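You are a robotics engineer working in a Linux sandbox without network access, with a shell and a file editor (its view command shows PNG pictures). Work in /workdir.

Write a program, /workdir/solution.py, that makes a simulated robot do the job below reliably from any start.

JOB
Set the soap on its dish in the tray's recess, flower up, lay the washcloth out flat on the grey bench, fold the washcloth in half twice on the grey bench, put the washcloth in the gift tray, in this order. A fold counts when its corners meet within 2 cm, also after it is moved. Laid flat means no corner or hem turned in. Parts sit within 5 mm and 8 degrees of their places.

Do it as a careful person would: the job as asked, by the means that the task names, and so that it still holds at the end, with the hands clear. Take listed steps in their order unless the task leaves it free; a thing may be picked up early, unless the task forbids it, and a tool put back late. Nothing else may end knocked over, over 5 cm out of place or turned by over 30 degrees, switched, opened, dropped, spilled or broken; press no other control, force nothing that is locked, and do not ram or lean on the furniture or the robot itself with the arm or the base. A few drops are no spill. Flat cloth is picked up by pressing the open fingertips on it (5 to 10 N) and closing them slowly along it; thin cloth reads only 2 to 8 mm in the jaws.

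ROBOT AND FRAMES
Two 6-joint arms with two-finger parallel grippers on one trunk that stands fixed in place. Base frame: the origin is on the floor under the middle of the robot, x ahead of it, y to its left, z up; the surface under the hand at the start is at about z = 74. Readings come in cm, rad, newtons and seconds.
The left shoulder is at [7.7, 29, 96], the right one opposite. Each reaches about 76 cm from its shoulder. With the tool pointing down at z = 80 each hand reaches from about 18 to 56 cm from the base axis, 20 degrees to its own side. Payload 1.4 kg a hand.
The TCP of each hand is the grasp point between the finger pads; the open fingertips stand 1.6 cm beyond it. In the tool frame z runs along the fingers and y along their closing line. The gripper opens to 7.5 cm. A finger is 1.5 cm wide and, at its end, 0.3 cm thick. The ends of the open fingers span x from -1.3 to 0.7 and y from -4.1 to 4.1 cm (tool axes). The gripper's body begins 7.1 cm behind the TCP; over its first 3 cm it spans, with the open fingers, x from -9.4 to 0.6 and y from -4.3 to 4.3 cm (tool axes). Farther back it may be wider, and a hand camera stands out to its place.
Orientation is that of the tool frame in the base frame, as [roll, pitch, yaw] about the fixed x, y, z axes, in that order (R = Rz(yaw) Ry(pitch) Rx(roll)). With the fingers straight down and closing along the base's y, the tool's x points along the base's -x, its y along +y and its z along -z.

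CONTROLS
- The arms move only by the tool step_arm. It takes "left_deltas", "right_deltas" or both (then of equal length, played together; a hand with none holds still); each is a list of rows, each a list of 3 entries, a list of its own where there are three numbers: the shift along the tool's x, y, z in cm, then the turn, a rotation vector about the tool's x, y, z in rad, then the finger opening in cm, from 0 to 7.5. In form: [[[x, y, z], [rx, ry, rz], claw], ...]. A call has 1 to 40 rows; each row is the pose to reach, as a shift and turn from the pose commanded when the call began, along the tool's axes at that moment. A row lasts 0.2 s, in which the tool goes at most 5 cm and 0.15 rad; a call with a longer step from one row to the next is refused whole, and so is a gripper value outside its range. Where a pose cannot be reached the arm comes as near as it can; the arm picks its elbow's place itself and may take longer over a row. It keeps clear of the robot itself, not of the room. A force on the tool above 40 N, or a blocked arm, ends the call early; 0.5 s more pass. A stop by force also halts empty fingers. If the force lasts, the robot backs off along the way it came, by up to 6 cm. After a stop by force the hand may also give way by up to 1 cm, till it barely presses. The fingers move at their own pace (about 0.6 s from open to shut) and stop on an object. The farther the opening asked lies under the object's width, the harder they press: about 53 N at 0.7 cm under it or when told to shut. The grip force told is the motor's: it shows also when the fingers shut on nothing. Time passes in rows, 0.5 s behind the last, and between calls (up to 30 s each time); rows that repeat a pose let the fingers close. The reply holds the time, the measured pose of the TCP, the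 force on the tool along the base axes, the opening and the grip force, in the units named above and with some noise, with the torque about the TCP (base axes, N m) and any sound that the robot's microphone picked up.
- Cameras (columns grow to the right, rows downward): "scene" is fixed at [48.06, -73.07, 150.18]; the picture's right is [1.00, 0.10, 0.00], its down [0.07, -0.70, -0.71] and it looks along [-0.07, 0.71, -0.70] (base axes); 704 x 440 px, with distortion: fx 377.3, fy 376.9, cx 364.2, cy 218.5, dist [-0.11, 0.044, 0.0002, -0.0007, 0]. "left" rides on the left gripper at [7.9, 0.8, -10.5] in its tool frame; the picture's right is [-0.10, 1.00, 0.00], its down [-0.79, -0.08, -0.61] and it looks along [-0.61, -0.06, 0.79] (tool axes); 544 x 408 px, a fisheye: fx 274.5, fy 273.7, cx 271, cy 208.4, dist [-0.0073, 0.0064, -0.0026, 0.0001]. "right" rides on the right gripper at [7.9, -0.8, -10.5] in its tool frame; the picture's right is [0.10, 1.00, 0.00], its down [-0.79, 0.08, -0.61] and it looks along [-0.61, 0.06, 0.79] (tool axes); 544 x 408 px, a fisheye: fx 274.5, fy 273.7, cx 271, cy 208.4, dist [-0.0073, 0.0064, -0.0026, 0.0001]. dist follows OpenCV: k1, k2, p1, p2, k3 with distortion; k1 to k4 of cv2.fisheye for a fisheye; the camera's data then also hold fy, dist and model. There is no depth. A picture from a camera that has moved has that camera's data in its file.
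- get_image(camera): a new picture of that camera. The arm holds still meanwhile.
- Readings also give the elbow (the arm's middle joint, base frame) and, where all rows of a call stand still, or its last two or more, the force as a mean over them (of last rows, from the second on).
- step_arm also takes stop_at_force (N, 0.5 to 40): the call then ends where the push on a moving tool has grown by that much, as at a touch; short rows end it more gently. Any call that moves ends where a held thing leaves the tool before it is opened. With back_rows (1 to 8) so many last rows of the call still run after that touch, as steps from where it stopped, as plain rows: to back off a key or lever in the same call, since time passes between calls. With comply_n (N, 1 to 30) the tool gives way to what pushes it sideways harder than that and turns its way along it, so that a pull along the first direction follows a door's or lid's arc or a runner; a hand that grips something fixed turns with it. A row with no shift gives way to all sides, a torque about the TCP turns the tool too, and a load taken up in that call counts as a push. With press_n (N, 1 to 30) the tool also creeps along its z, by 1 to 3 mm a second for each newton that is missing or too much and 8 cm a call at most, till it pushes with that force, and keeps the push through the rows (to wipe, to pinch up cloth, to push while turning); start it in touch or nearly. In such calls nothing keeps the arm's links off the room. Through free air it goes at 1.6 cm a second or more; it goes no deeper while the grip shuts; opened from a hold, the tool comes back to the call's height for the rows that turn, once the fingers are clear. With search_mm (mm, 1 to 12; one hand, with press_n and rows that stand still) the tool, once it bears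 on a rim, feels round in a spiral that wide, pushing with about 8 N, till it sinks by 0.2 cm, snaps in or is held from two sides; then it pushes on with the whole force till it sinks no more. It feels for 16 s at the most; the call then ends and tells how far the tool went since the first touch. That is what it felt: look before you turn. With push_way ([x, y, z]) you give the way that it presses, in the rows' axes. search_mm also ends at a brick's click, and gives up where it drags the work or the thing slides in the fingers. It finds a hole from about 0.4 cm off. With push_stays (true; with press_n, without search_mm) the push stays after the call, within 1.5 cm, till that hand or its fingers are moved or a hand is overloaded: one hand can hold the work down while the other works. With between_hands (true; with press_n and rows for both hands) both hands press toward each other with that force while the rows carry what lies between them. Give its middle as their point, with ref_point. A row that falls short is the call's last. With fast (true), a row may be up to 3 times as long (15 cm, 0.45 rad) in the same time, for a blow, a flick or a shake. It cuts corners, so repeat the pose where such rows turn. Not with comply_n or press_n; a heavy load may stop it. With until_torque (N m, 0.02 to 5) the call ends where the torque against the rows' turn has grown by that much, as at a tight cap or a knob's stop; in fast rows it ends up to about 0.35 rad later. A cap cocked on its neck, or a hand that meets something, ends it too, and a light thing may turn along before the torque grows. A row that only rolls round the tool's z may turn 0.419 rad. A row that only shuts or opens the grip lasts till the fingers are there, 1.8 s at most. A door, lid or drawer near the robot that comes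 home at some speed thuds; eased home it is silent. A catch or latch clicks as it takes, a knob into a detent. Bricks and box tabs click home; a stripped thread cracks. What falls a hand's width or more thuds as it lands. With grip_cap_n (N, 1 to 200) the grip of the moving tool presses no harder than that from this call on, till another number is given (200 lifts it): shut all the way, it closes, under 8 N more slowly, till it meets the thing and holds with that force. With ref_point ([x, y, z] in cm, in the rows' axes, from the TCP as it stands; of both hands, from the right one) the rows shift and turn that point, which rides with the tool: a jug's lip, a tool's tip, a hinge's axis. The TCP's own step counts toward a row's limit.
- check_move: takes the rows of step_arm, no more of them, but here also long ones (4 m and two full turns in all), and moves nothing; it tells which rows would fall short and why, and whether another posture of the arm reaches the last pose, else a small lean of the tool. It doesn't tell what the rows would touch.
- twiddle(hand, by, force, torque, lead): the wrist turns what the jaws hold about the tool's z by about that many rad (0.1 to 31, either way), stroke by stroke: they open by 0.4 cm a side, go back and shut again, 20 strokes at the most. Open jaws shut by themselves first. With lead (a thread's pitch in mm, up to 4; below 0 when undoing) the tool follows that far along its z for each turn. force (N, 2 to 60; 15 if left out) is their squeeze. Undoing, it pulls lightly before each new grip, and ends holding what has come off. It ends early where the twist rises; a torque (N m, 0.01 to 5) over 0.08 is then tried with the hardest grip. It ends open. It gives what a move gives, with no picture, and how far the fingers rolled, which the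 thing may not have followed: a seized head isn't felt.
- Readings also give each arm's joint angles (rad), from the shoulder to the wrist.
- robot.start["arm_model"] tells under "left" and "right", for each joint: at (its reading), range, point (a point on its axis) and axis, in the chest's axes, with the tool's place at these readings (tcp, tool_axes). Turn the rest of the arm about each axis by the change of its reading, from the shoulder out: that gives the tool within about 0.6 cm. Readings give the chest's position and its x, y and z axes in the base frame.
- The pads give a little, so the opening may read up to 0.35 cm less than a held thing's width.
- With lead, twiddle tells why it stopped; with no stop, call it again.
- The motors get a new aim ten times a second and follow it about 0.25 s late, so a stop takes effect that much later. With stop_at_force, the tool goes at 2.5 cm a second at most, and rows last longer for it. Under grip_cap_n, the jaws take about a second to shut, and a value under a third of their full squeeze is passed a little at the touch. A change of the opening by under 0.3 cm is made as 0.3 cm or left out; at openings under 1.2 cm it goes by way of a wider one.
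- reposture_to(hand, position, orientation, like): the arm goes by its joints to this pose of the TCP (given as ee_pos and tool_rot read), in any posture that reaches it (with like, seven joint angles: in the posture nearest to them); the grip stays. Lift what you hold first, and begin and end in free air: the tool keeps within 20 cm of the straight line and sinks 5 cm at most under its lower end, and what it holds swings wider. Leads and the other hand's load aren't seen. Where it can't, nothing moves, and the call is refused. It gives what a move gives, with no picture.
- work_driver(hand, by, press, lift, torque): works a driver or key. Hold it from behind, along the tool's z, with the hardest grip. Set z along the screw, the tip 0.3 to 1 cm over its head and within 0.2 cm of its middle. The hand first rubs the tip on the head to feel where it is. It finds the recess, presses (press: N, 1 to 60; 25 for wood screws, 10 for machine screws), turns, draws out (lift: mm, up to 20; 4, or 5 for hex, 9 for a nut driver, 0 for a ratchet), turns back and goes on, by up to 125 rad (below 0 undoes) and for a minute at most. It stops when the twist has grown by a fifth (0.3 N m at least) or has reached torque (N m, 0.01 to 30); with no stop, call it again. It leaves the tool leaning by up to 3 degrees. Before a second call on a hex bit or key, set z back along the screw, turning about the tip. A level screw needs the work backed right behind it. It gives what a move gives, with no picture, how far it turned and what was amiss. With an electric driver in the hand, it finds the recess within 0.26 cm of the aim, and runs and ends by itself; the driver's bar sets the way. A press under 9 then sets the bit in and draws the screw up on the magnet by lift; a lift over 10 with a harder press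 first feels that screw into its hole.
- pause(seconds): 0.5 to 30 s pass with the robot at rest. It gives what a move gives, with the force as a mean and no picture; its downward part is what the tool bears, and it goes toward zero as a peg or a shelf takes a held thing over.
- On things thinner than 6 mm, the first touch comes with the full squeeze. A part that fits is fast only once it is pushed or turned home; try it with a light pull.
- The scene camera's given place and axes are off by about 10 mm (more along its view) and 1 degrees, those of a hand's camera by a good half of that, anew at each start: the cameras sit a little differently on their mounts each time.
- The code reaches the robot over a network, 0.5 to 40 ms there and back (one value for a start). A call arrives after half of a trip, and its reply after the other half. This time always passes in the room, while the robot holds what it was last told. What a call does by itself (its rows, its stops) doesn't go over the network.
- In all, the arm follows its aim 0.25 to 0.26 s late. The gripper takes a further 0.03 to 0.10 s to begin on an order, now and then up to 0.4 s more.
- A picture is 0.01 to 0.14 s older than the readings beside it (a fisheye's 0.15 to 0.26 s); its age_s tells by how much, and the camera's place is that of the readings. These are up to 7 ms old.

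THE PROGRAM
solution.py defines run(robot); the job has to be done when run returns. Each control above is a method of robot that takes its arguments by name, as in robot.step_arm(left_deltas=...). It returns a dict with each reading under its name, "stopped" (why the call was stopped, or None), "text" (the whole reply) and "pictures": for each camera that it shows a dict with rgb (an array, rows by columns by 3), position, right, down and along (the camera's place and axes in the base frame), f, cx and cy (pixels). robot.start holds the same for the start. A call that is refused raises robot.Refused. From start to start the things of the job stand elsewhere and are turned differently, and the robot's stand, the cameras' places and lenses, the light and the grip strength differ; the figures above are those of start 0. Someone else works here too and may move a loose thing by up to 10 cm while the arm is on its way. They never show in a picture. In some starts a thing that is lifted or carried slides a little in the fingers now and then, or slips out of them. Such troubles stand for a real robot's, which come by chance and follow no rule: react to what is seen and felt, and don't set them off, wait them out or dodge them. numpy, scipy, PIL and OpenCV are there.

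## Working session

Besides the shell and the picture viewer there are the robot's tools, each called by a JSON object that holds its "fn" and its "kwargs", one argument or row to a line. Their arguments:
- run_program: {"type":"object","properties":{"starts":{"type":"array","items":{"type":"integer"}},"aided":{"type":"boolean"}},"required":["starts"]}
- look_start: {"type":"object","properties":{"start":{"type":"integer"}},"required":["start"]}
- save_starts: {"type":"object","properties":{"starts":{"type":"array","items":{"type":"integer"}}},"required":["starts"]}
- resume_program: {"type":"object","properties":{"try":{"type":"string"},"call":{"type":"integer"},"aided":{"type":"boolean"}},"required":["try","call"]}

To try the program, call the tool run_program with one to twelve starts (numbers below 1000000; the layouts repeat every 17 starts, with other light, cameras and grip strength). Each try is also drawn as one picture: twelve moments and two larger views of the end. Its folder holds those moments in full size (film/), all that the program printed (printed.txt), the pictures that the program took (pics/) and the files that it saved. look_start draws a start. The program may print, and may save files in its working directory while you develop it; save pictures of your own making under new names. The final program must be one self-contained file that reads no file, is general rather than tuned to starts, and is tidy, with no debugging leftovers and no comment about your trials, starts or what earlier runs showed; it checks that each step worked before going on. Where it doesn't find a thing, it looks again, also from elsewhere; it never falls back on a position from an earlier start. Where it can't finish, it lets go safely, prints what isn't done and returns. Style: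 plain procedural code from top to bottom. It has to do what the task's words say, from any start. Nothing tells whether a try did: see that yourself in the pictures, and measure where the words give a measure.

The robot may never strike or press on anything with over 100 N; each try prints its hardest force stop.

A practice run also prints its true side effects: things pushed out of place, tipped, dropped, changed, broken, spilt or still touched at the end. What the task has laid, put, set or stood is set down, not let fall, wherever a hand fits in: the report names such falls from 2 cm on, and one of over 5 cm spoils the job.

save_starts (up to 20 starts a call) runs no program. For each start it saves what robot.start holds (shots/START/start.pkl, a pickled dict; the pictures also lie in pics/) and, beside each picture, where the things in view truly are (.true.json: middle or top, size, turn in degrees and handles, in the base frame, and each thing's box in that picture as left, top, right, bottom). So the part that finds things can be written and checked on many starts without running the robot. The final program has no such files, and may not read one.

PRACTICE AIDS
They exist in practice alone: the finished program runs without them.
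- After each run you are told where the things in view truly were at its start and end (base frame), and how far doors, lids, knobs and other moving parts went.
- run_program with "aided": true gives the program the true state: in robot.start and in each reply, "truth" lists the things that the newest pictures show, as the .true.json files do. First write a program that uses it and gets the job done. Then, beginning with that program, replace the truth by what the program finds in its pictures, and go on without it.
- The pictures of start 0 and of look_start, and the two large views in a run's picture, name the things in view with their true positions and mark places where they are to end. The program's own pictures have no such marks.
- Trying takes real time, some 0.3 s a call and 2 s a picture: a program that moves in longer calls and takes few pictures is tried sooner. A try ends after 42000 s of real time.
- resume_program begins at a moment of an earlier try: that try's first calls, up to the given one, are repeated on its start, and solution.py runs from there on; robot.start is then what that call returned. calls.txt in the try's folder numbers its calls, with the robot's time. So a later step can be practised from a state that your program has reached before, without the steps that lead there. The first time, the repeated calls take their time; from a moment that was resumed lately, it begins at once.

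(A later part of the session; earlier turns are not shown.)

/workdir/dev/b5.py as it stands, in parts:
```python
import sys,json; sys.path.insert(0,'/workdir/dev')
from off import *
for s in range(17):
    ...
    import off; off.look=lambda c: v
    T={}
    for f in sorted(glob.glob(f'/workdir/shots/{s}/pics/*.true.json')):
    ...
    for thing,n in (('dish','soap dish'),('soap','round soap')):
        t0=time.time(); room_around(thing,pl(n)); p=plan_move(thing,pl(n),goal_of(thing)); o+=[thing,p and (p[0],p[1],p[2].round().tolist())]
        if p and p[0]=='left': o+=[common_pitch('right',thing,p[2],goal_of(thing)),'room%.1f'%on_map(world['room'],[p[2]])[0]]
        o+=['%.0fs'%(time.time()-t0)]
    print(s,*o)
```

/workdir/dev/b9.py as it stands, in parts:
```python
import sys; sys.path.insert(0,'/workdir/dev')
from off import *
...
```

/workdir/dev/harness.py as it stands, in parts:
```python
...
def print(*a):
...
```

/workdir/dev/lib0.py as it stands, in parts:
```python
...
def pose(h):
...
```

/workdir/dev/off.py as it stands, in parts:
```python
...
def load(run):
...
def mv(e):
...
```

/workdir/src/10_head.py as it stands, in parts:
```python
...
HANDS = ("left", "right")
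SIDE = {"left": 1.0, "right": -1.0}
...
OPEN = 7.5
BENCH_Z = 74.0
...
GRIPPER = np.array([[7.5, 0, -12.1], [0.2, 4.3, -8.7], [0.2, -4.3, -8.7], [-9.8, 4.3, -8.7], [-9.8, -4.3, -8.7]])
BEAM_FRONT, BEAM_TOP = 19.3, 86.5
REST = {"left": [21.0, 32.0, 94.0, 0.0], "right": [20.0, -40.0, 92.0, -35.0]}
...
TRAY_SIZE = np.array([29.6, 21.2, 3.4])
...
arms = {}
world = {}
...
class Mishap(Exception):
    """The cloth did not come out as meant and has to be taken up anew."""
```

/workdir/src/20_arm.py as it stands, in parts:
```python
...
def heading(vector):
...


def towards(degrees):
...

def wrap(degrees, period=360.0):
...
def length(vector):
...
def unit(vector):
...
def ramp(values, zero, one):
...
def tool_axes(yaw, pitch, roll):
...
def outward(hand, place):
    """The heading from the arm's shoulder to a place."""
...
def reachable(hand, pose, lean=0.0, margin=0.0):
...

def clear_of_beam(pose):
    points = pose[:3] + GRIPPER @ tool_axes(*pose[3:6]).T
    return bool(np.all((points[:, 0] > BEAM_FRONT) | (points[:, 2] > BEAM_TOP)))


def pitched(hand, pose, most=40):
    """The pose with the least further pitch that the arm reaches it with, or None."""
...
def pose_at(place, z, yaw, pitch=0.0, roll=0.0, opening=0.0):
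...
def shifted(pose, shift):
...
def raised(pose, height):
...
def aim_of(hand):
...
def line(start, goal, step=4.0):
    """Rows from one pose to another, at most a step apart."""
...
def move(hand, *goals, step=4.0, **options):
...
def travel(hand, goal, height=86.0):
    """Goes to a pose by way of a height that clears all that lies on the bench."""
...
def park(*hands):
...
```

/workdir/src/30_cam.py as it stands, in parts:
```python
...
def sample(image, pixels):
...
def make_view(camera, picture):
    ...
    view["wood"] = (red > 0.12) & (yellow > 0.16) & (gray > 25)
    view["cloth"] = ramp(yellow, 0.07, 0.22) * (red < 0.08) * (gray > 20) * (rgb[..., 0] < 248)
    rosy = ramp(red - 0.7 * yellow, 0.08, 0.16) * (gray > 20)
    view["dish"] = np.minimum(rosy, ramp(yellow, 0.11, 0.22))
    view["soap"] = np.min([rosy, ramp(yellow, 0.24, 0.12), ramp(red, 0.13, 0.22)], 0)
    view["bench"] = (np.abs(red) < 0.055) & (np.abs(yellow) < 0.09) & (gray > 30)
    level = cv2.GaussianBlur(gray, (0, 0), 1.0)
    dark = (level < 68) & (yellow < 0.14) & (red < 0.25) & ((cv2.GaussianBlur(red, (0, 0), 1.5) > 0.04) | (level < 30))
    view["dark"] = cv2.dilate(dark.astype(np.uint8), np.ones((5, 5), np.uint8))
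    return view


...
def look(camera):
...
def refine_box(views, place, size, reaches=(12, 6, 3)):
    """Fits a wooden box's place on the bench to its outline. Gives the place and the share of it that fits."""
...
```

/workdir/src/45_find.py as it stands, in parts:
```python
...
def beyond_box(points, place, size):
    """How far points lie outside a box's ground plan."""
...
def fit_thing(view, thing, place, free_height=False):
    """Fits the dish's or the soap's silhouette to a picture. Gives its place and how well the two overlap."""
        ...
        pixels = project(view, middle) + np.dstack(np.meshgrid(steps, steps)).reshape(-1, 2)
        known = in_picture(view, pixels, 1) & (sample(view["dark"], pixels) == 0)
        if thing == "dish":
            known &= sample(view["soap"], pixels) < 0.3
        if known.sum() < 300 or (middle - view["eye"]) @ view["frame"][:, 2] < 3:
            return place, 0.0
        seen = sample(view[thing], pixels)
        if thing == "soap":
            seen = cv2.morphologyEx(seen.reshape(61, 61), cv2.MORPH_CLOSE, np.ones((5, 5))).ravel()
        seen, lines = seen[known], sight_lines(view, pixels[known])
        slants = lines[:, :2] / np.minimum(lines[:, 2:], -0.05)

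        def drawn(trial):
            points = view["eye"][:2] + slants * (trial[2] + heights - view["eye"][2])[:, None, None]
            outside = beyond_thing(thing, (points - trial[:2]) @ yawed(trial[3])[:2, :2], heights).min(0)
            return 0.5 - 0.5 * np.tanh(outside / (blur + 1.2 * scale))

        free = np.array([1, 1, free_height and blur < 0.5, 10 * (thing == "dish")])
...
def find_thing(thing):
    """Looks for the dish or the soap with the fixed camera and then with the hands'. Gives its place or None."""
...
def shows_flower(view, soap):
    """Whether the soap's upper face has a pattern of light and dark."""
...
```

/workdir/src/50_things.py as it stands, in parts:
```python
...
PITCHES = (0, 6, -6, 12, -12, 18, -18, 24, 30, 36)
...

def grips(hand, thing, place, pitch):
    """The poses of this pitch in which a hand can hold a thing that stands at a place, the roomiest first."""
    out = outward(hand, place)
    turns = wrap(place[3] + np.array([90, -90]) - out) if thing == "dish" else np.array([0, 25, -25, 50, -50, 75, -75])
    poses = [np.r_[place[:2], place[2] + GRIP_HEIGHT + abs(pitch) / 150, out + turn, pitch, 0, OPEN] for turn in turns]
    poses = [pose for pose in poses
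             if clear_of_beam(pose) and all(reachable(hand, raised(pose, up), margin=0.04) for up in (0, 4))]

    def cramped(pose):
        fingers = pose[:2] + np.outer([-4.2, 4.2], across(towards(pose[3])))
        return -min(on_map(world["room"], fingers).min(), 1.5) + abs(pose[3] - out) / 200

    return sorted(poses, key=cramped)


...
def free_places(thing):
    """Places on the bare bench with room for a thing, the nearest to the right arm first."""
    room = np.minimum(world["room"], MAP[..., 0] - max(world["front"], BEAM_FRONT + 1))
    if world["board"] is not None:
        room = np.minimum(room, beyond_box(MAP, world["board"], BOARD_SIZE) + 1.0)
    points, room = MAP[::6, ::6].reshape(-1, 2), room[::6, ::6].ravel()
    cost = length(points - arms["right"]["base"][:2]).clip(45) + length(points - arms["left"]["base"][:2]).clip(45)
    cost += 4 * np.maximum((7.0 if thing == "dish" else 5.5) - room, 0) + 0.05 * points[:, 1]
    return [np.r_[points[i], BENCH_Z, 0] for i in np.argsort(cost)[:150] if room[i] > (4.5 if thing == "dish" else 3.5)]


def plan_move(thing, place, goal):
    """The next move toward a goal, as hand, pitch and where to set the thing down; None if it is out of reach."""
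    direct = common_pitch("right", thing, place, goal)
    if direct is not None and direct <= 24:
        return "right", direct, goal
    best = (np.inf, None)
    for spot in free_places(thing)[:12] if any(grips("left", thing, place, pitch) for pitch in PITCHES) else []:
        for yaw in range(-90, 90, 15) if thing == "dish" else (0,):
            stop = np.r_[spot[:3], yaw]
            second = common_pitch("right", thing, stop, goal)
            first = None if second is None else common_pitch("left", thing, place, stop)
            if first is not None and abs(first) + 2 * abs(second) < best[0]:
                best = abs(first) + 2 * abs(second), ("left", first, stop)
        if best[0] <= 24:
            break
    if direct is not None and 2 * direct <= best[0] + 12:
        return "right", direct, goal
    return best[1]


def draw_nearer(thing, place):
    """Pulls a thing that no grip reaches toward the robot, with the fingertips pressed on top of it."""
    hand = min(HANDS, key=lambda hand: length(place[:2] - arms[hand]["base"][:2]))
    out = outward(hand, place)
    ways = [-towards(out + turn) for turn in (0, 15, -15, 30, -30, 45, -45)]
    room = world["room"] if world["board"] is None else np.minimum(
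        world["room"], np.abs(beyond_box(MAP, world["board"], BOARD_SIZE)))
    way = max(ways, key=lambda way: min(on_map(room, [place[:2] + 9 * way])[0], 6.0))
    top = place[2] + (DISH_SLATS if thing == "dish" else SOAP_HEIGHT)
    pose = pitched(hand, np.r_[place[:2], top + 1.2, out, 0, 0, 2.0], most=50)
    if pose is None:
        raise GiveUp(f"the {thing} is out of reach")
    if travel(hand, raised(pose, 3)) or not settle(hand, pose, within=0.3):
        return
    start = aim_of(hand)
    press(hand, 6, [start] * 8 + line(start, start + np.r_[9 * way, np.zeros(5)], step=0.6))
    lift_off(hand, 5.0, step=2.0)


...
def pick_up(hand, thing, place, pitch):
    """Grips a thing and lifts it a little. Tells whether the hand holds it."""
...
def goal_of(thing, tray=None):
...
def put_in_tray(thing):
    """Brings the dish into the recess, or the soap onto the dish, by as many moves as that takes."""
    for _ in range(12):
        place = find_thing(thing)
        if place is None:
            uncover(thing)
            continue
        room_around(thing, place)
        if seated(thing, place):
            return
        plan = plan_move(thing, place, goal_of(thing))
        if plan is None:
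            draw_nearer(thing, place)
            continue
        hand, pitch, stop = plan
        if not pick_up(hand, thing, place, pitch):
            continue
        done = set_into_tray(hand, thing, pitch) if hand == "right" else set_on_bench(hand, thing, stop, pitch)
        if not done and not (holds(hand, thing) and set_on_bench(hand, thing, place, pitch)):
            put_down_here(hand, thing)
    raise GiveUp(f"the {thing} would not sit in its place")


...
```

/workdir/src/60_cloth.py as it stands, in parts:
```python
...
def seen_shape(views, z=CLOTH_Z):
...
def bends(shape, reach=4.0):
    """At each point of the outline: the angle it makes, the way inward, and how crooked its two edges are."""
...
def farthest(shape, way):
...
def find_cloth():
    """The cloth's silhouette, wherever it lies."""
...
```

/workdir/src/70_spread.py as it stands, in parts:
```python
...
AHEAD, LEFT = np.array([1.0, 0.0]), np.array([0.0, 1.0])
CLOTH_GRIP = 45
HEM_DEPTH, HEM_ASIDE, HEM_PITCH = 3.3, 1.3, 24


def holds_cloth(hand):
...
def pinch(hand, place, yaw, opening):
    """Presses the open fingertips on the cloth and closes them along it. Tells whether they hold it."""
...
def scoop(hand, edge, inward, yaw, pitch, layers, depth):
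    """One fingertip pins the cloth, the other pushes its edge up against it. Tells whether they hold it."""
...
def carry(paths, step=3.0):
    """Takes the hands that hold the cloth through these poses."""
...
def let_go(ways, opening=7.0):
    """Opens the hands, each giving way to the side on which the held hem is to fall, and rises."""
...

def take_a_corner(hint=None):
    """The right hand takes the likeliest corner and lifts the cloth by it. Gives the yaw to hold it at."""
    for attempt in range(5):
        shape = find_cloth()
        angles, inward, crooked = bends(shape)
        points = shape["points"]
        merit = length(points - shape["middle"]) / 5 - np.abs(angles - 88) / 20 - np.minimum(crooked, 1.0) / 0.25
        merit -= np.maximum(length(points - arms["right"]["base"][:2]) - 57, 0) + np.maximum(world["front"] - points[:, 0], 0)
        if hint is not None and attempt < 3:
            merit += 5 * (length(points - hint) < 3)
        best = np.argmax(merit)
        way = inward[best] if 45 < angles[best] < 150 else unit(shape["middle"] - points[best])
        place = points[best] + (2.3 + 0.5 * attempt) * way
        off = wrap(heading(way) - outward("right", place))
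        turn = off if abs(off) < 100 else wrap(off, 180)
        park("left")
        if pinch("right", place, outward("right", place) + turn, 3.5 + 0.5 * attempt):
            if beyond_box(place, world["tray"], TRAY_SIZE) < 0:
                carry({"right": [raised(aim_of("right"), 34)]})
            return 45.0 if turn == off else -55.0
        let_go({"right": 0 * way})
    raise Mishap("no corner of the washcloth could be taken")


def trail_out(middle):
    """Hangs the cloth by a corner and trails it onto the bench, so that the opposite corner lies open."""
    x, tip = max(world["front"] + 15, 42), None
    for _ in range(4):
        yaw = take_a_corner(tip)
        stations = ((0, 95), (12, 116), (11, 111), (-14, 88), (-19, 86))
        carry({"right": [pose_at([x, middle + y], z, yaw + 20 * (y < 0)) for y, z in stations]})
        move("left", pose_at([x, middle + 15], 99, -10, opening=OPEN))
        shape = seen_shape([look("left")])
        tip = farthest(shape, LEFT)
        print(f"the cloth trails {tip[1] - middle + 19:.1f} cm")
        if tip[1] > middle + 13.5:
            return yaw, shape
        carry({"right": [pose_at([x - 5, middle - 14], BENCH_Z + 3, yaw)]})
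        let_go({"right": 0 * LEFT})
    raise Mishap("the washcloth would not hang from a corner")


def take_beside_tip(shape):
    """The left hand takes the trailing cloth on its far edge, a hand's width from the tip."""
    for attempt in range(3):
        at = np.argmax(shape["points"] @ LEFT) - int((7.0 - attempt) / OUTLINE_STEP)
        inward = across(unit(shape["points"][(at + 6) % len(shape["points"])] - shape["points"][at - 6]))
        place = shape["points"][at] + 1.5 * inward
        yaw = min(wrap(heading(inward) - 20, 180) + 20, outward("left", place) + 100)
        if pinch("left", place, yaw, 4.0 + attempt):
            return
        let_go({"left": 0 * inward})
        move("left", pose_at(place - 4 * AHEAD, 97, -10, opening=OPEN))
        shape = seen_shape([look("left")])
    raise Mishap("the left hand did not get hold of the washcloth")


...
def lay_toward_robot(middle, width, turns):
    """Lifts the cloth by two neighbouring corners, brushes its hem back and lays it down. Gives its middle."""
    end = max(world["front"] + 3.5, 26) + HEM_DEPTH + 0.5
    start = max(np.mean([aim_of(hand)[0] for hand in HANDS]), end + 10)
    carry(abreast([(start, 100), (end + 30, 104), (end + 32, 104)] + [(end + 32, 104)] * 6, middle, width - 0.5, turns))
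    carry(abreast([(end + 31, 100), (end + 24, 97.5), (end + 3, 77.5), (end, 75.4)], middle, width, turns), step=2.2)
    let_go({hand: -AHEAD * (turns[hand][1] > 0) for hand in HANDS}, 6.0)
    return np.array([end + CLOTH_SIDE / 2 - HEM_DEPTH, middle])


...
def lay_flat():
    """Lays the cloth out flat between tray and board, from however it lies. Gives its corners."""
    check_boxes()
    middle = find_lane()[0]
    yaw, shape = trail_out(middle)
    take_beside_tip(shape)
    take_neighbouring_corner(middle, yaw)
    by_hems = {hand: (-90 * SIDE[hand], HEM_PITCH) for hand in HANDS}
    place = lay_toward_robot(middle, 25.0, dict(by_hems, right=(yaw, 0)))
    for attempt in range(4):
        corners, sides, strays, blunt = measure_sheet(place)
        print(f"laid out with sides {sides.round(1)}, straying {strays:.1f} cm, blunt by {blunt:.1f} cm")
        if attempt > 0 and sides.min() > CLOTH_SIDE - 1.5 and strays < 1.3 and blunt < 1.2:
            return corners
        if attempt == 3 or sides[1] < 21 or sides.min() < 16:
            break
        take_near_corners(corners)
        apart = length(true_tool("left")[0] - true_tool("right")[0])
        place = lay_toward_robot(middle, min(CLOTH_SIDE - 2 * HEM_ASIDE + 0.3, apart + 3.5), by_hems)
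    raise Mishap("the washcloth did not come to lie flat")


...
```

View /workdir/viz/a.png

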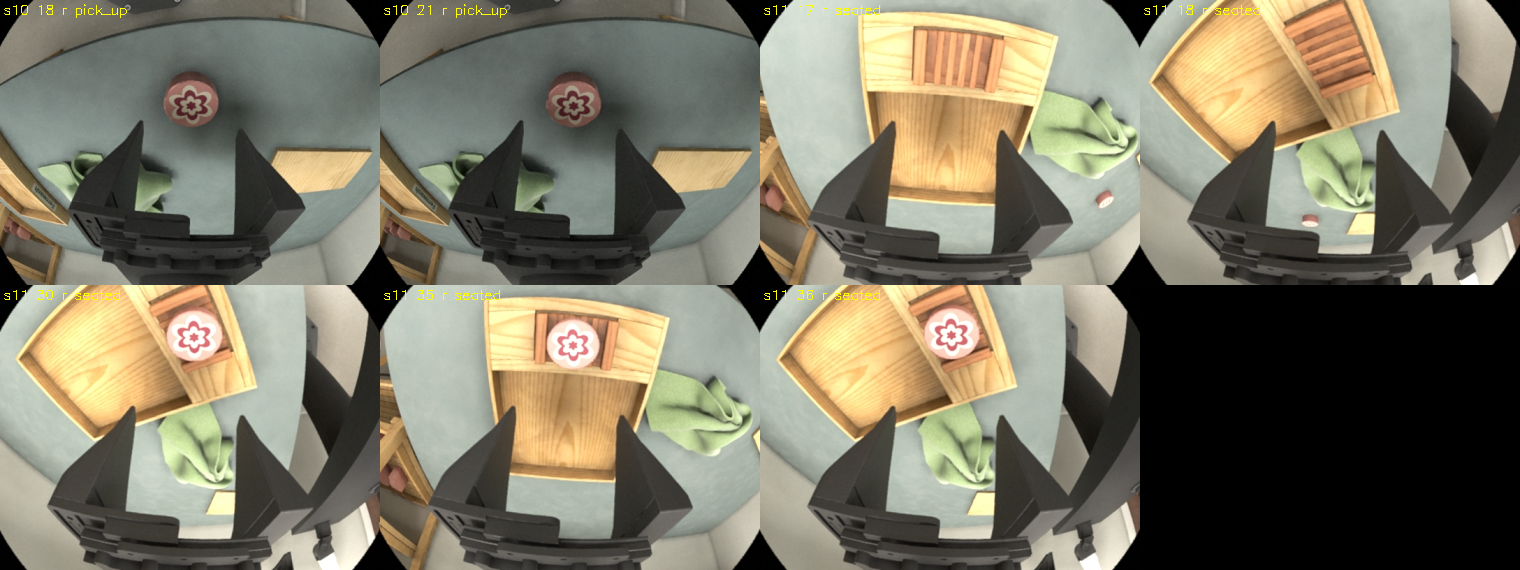

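```bash
cd /workdir; cat > dev/ed.py <<'E'
def sub(f,a,b):
    f='/workdir/src/'+f if '/' not in f else f
    s=open(f).read(); assert s.count(a)==1,(f,a,s.count(a)); open(f,'w').write(s.replace(a,b))
def fn(f,name,text):
    """replace top-level function name by text"""
    import re
    f='/workdir/src/'+f; s=open(f).read(); m=re.search(r'^def %s\(.*?(?=^\S|\Z)'%name,s[0:],re.S|re.M)
    a=s.index('def %s('%name); m=re.search(r'\n\n\n|\Z',s[a:]); b=a+m.start()
    open(f,'w').write(s[:a]+text.strip('\n')+(s[b:] if m.group() else '\n'))
E
python3 - <<'E'
import sys; sys.path.insert(0,'/workdir/dev')
from ed import *
sub('30_cam.py','''    view["dark"] = cv2.dilate(dark.astype(np.uint8), np.ones((5, 5), np.uint8))
''','''    thin = np.ones((2, 2) if camera == "scene" else (5, 5), np.uint8)
    view["dark"] = cv2.dilate(cv2.morphologyEx(dark.astype(np.uint8), cv2.MORPH_OPEN, thin), np.ones((5, 5), np.uint8))
    view["glare"] = (rgb[..., 0] > 243) * ramp(yellow, 0.2, 0.1) * ramp(red, -0.03, 0.03)
''')
sub('45_find.py','''            seen = cv2.morphologyEx(seen.reshape(61, 61), cv2.MORPH_CLOSE, np.ones((5, 5))).ravel()
''','''            seen = np.maximum(seen, sample(view["glare"], pixels))
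            seen = cv2.morphologyEx(seen.reshape(61, 61), cv2.MORPH_CLOSE, np.ones((5, 5))).ravel()
''')
sub('10_head.py','BEAM_FRONT, BEAM_TOP = 19.3, 86.5','BEAM_FRONT, BEAM_TOP = 18.7, 86.2')
fn('20_arm.py','clear_of_beam','''
def clear_of_beam(pose, margin=0.0):
    points = pose[:3] + GRIPPER @ tool_axes(*pose[3:6]).T
    return bool(np.all((points[:, 0] > BEAM_FRONT + margin) | (points[:, 2] > BEAM_TOP + margin / 3)))
''')
sub('50_things.py','''def grips(hand, thing, place, pitch):
    """The poses of this pitch in which a hand can hold a thing that stands at a place, the roomiest first."""''','''def grips(hand, thing, place, pitch, spare=0.0):
    """The poses of this pitch, with reach to spare, in which a hand holds a thing at a place; the roomiest first."""''')
sub('50_things.py','''             if clear_of_beam(pose) and all(reachable(hand, raised(pose, up), margin=0.04) for up in (0, 4))]''','''             if clear_of_beam(pose, spare) and all(reachable(hand, raised(pose, up), margin=spare / 9) for up in (0, 4))]''')
fn('50_things.py','common_pitch','''
def common_pitch(hand, thing, places, spare):
    """The least pitch with which a hand holds a thing upright at all these places, or None."""
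    return next((pitch for pitch in PITCHES if all(grips(hand, thing, place, pitch, spare) for place in places)), None)
''')
sub('50_things.py','def plan_move(thing, place, goal):','def plan_move(thing, place, goal, spare):')
sub('50_things.py','common_pitch("right", thing, place, goal)','common_pitch("right", thing, (place, goal), spare)')
sub('50_things.py','if any(grips("left", thing, place, pitch) for pitch in PITCHES) else []:','if common_pitch("left", thing, [place], spare) is not None else []:')
sub('50_things.py','common_pitch("right", thing, stop, goal)','common_pitch("right", thing, (stop, goal), spare)')
sub('50_things.py','common_pitch("left", thing, place, stop)','common_pitch("left", thing, (place, stop), spare)')
sub('50_things.py','max(world["front"], BEAM_FRONT + 1))','max(world["front"], BEAM_FRONT + 2))')
sub('50_things.py','''    """Pulls a thing that no grip reaches toward the robot, with the fingertips pressed on top of it."""
    hand = min(HANDS, key=lambda hand: length(place[:2] - arms[hand]["base"][:2]))
    out = outward(hand, place)
    ways = [-towards(out + turn) for turn in (0, 15, -15, 30, -30, 45, -45)]
''','''    """Draws a thing that no grip reaches toward the bench's middle, with the fingertips pressed on top of it."""
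    hand = min(HANDS, key=lambda hand: length(place[:2] - arms[hand]["base"][:2]))
    out = outward(hand, place)
    middle = np.array([max(world["front"] + 9, 36), 8 * SIDE[hand]])
    ways = [towards(heading(middle - place[:2]) + turn) for turn in (0, 15, -15, 30, -30, 45, -45)]
''')
sub('50_things.py','line(start, start + np.r_[9 * way, np.zeros(5)], step=0.6)','line(start, shifted(start, 9 * way), step=0.6)')
sub('50_things.py','''    for _ in range(12):
        place = find_thing(thing)''','''    spare = 0.8
    for _ in range(12):
        place = find_thing(thing)''')
sub('50_things.py','plan_move(thing, place, goal_of(thing))\n','plan_move(thing, place, goal_of(thing), spare)\n')
sub('50_things.py','''        if not pick_up(hand, thing, place, pitch):
            continue''','''        if not pick_up(hand, thing, place, pitch):
            spare = min(spare + 0.3, 1.7)
            continue''')

# ---- spreading
fn('70_spread.py','take_a_corner','''
def likely_corners(shape, hint, missed):
    """Points of the cloth's outline with their ways inward, those most like a corner first."""
    angles, inward, crooked = bends(shape)
    points = shape["points"]
    merit = length(points - shape["middle"]) / 5 - np.abs(angles - 88) / 20 - np.minimum(crooked, 1.0) / 0.25
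    merit -= np.maximum(length(points - arms["right"]["base"][:2]) - 55, 0) / 2 + np.maximum(world["front"] - points[:, 0], 0)
    merit -= sum(length(points - tip) < 3 for tip in missed) * 1.5
    if hint is not None:
        merit += 6 * ramp(length(points - hint), 4.0, 1.0)
    return [(points[i], inward[i] if 45 < angles[i] < 150 else unit(shape["middle"] - points[i])) for i in np.argsort(-merit)]


def reached_yaw(hand, place, yaw):
    """This yaw or the opposite one, whichever the hand reaches a place on the bench with, or None."""
    out = outward(hand, place)
    turns = sorted(wrap(yaw - out + np.array([0, 180])), key=abs)
    return next((out + turn for turn in turns if pitched(hand, pose_at(place, BENCH_Z + 1.2, out + turn)) is not None), None)


def take_a_corner(hint=None, lies_open=False):
    """The right hand takes the likeliest corner. Gives the yaw at which the cloth hangs ahead and to the left."""
    missed = []
    for attempt in range(6):
        shape = find_cloth()
        park("left")
        for tip, way in likely_corners(shape, hint, missed):
            clear = beyond_box(tip - 1.5 * way, world["tray"], TRAY_SIZE) > 2 and (tip - 1.5 * way)[0] > world["front"] + 1.5
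            yaw = reached_yaw("right", tip + 1.5 * way, heading(way) + 90)
            if clear and yaw is not None and (lies_open or attempt > 1):
                travel("right", pose_at(tip + 1.5 * way, BENCH_Z + 7, yaw, opening=OPEN))
                held, yaw = scoop("right", tip, way, yaw, 0.0, 1, TIP_DEPTH), -45.0
                break
            place = tip + (2.3 + 0.3 * attempt) * way
            yaw = reached_yaw("right", place, heading(way))
            if yaw is not None:
                held, yaw = pinch("right", place, yaw, 3.5 + 0.5 * attempt), 45.0 if towards(yaw) @ way > 0 else -55.0
                break
        else:
            break
        if held:
            if beyond_box(tip, world["tray"], TRAY_SIZE) < 0:
                high = raised(aim_of("right"), 30)
                carry({"right": [high, shifted(high, 22 * LEFT)]})
            return yaw
        missed.append(tip)
        let_go({"right": 0 * way})
    raise Mishap("no corner of the washcloth could be taken")


def sight_trail(place, way):
    """Looks at the trailing cloth with the left hand's camera. Gives its silhouette and its tip."""
    for _ in range(2):
        move("left", pose_at(place - 6 * AHEAD, 99, -10, opening=OPEN))
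        shape = seen_shape([look("left")])
        at = np.argmax(shape["points"] @ way)
        place = shape["points"][at] - 2 * AHEAD
        if np.roll(shape["seen"], 12 - at)[:25].all():
            break
    return shape, shape["points"][at]
''')
fn('70_spread.py','trail_out','''
def trail_out(middle, hint):
    """Hangs the cloth by a corner and trails it onto the bench, so that the opposite corner lies open."""
    x = max(world["front"] + 15, 42)
    yaw = take_a_corner(hint)
    for _ in range(4):
        stations = ((0, 95), (12, 116), (11, 111), (-14, 88), (-19, 86))
        carry({"right": [pose_at([x, middle + y], z, yaw + 20 * (y < 0)) for y, z in stations]})
        shape, tip = sight_trail(np.array([x, middle + 15]), LEFT)
        trail = length(tip - [x, middle - 19])
        print(f"the cloth trails {trail:.1f} cm")
        if trail > 31.5:
            return yaw, shape
        # What hangs lowest is a corner: trailed the other way, it comes to lie before the right hand.
        park("left")
        stations = ((-9, 116), (-12, BENCH_Z + trail + 2), (9, 84), (14, 77))
        carry({"right": [pose_at([x - 2, middle + y], z, 20) for y, z in stations]})
        let_go({"right": 0 * LEFT}, 4.0)
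        yaw = take_a_corner(farthest(find_cloth(), -LEFT), lies_open=True)
    raise Mishap("the washcloth would not hang from a corner")
''')
sub('70_spread.py','''        move("left", pose_at(place - 4 * AHEAD, 97, -10, opening=OPEN))
        shape = seen_shape([look("left")])
''','''        shape = sight_trail(place, LEFT)[0]
''')
sub('70_spread.py','HEM_DEPTH, HEM_ASIDE, HEM_PITCH = 3.3, 1.3, 24\n','HEM_DEPTH, HEM_ASIDE, HEM_PITCH = 3.3, 1.3, 24\nTIP_DEPTH = 3.6\n')
sub('70_spread.py','yaw, shape = trail_out(middle)','yaw, shape = trail_out(middle, world.pop("corner", None))')
sub('70_spread.py','dict(by_hems, right=(yaw, 0))','dict(by_hems, right=(yaw, 14 * (yaw > 0)))')
sub('70_spread.py','{hand: -AHEAD * (turns[hand][1] > 0) for hand in HANDS}','{hand: -AHEAD * (turns[hand][1] == HEM_PITCH) for hand in HANDS}')
E
sed -i 's/plan_move(thing,pl(n),goal_of(thing))/plan_move(thing,pl(n),goal_of(thing),float(sys.argv[1]))/; s/common_pitch(.right.,thing,p\[2\],goal_of(thing))/common_pitch("right",thing,(p[2],goal_of(thing)),.8)/' dev/b5.py; python3 dev/b5.py 0.8 | sed 's/, 74.0//g; s/\.0//g; s/ 0s//g'; python3 dev/b9.py; cat > /tmp/r.py <<'E'
import sys; sys.path.insert(0,'/workdir/dev')
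from off import *
V=load('015_start11')
for k in (29,30,35,36):
    world.update(V[k]['world']); v=mv(V[k]); g=goal_of('soap',refine_box([v],world['tray'],TRAY_SIZE,(10,6,3))[0]); p,o=fit_thing(v,'soap',g); print(p-g,o,shows_flower(v,p))
E
python3 /tmp/r.py
```

```text
0 dish ('left', 0, [40, 0, -90]) 0 room8 soap ('left', 0, [39, 0, 0]) 0 room9.1
1 dish ('left', 0, [35, -4, -90]) 0 room8.8 soap ('right', 18, [38, -38, 79, 15])
2 dish ('left', 0, [27, -11, -90]) 0 room5.2 soap ('right', 6, [28, -31, 79, 2])
3 dish ('left', 0, [30, -7, -90]) 0 room7 soap ('left', 0, [29, -8, 0]) 0 room8
4 dish ('left', 0, [35, -1, -90]) 0 room6.7 soap ('left', 24, [34, -4, 0]) 0 room5.5
5 dish ('right', 0, [37, -32, 77, 0]) soap ('left', 0, [34, -5, 0]) 0 room5.8
6 dish ('right', 18, [48, -42, 77, 8]) soap ('right', 0, [48, -42, 79, 8])
7 dish ('left', 0, [27, -4, -90]) 0 room6.3 soap ('left', 0, [27, -5, 0]) 0 room5.8
8 dish None soap ('right', 24, [44, -44, 79, 22])
9 dish ('left', 0, [30, -7, -90]) 0 room8.1 soap ('left', 0, [29, -8, 0]) 0 room9.1
10 dish ('left', 0, [30, -8, -90]) 0 room7.4 soap ('right', 12, [32, -30, 79, -2])
11 dish ('left', 0, [30, -1, -90]) 0 room7.3 soap ('left', 30, [29, -8, 0]) 0 room7.2
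12 dish ('left', 0, [40, 1, -90]) 0 room7 soap ('right', 18, [42, -28, 79, -5])
13 dish ('left', 0, [30, 4, -90]) 0 room7.1 soap ('right', 18, [37, -37, 79, 6])
14 dish None soap ('right', 0, [40, -38, 79, 8])
15 dish ('left', 0, [29, 8, -90]) 0 room7.2 soap ('right', 30, [38, -31, 79, -11])
16 dish ('left', 0, [29, -8, -90]) 0 room7.4 soap ('right', 24, [39, -27, 79, 1])
015_start4 [44.15 -9.95] 82.50004319828588 0.3829889614287937 0.8718938742532427 way 55.76151926038072 turn 26.663450195787505 [0.56 1.1  1.   1.03 0.03 0.47] | true corner [ 44.1 -10.1  74.3] [44.15 -9.95] 82.50004319828588 0.3829889614287937 0.8718938742532427
015_start0 [ 49.05 -19.26] 91.323508089096 0.35017917967129863 1.0389972666847176 way 51.471483179032965 turn 35.730760039919545 [ 0.34  1.23  0.74  1.23 -0.01  0.57] | true corner [ 49.  -19.7  75.2] [ 49.28 -19.41] 89.83316823015386 0.4178654172850073 0.853494863626622
015_start0 [ 40.03 -18.02] 98.12834807663876 0.27071939709893733 1.6493236066673593 way 30.584057054023642 turn 10.530465521598643 [ 0.37  0.89  1.42  0.9  -0.01  0.17] | true corner [48.4 -0.9 75.8] [54.16  0.5 ] 198.86072146134777 0.10606156172918224 -4.394683534491661
015_start3 [42.14  5.26] 88.89066472593859 0.40656311565007636 0.8514982034164567 way -87.18077812612046 turn 50.54488320474647 [ 0.83  1.32  0.54  1.28 -0.01  0.81] | true corner [ 39.1 -19.   75.8] [ 39.2  -18.97] 97.6119963554859 0.5555647197292362 -0.17746939451005295
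[-0.08  0.05  0.    0.  ] 0.9038346145578036 True
[-0.06 -0.01  0.    0.  ] 0.958436438122692 True
[ 0.04 -0.15  0.    0.  ] 0.894232718955935 True
[ 0.07 -0.19  0.    0.  ] 0.9646997782395956 True
```

```bash
cd /workdir && ls && wc -l src/*
```

```text
dev
mont.py
pics
runs
shots
solution.py
src
start0
viz
   53 src/10_head.py
  357 src/20_arm.py
  216 src/30_cam.py
  149 src/40_cal.py
  158 src/45_find.py
  283 src/50_things.py
  140 src/60_cloth.py
  263 src/70_spread.py
  135 src/80_fold.py
 1754 total
```

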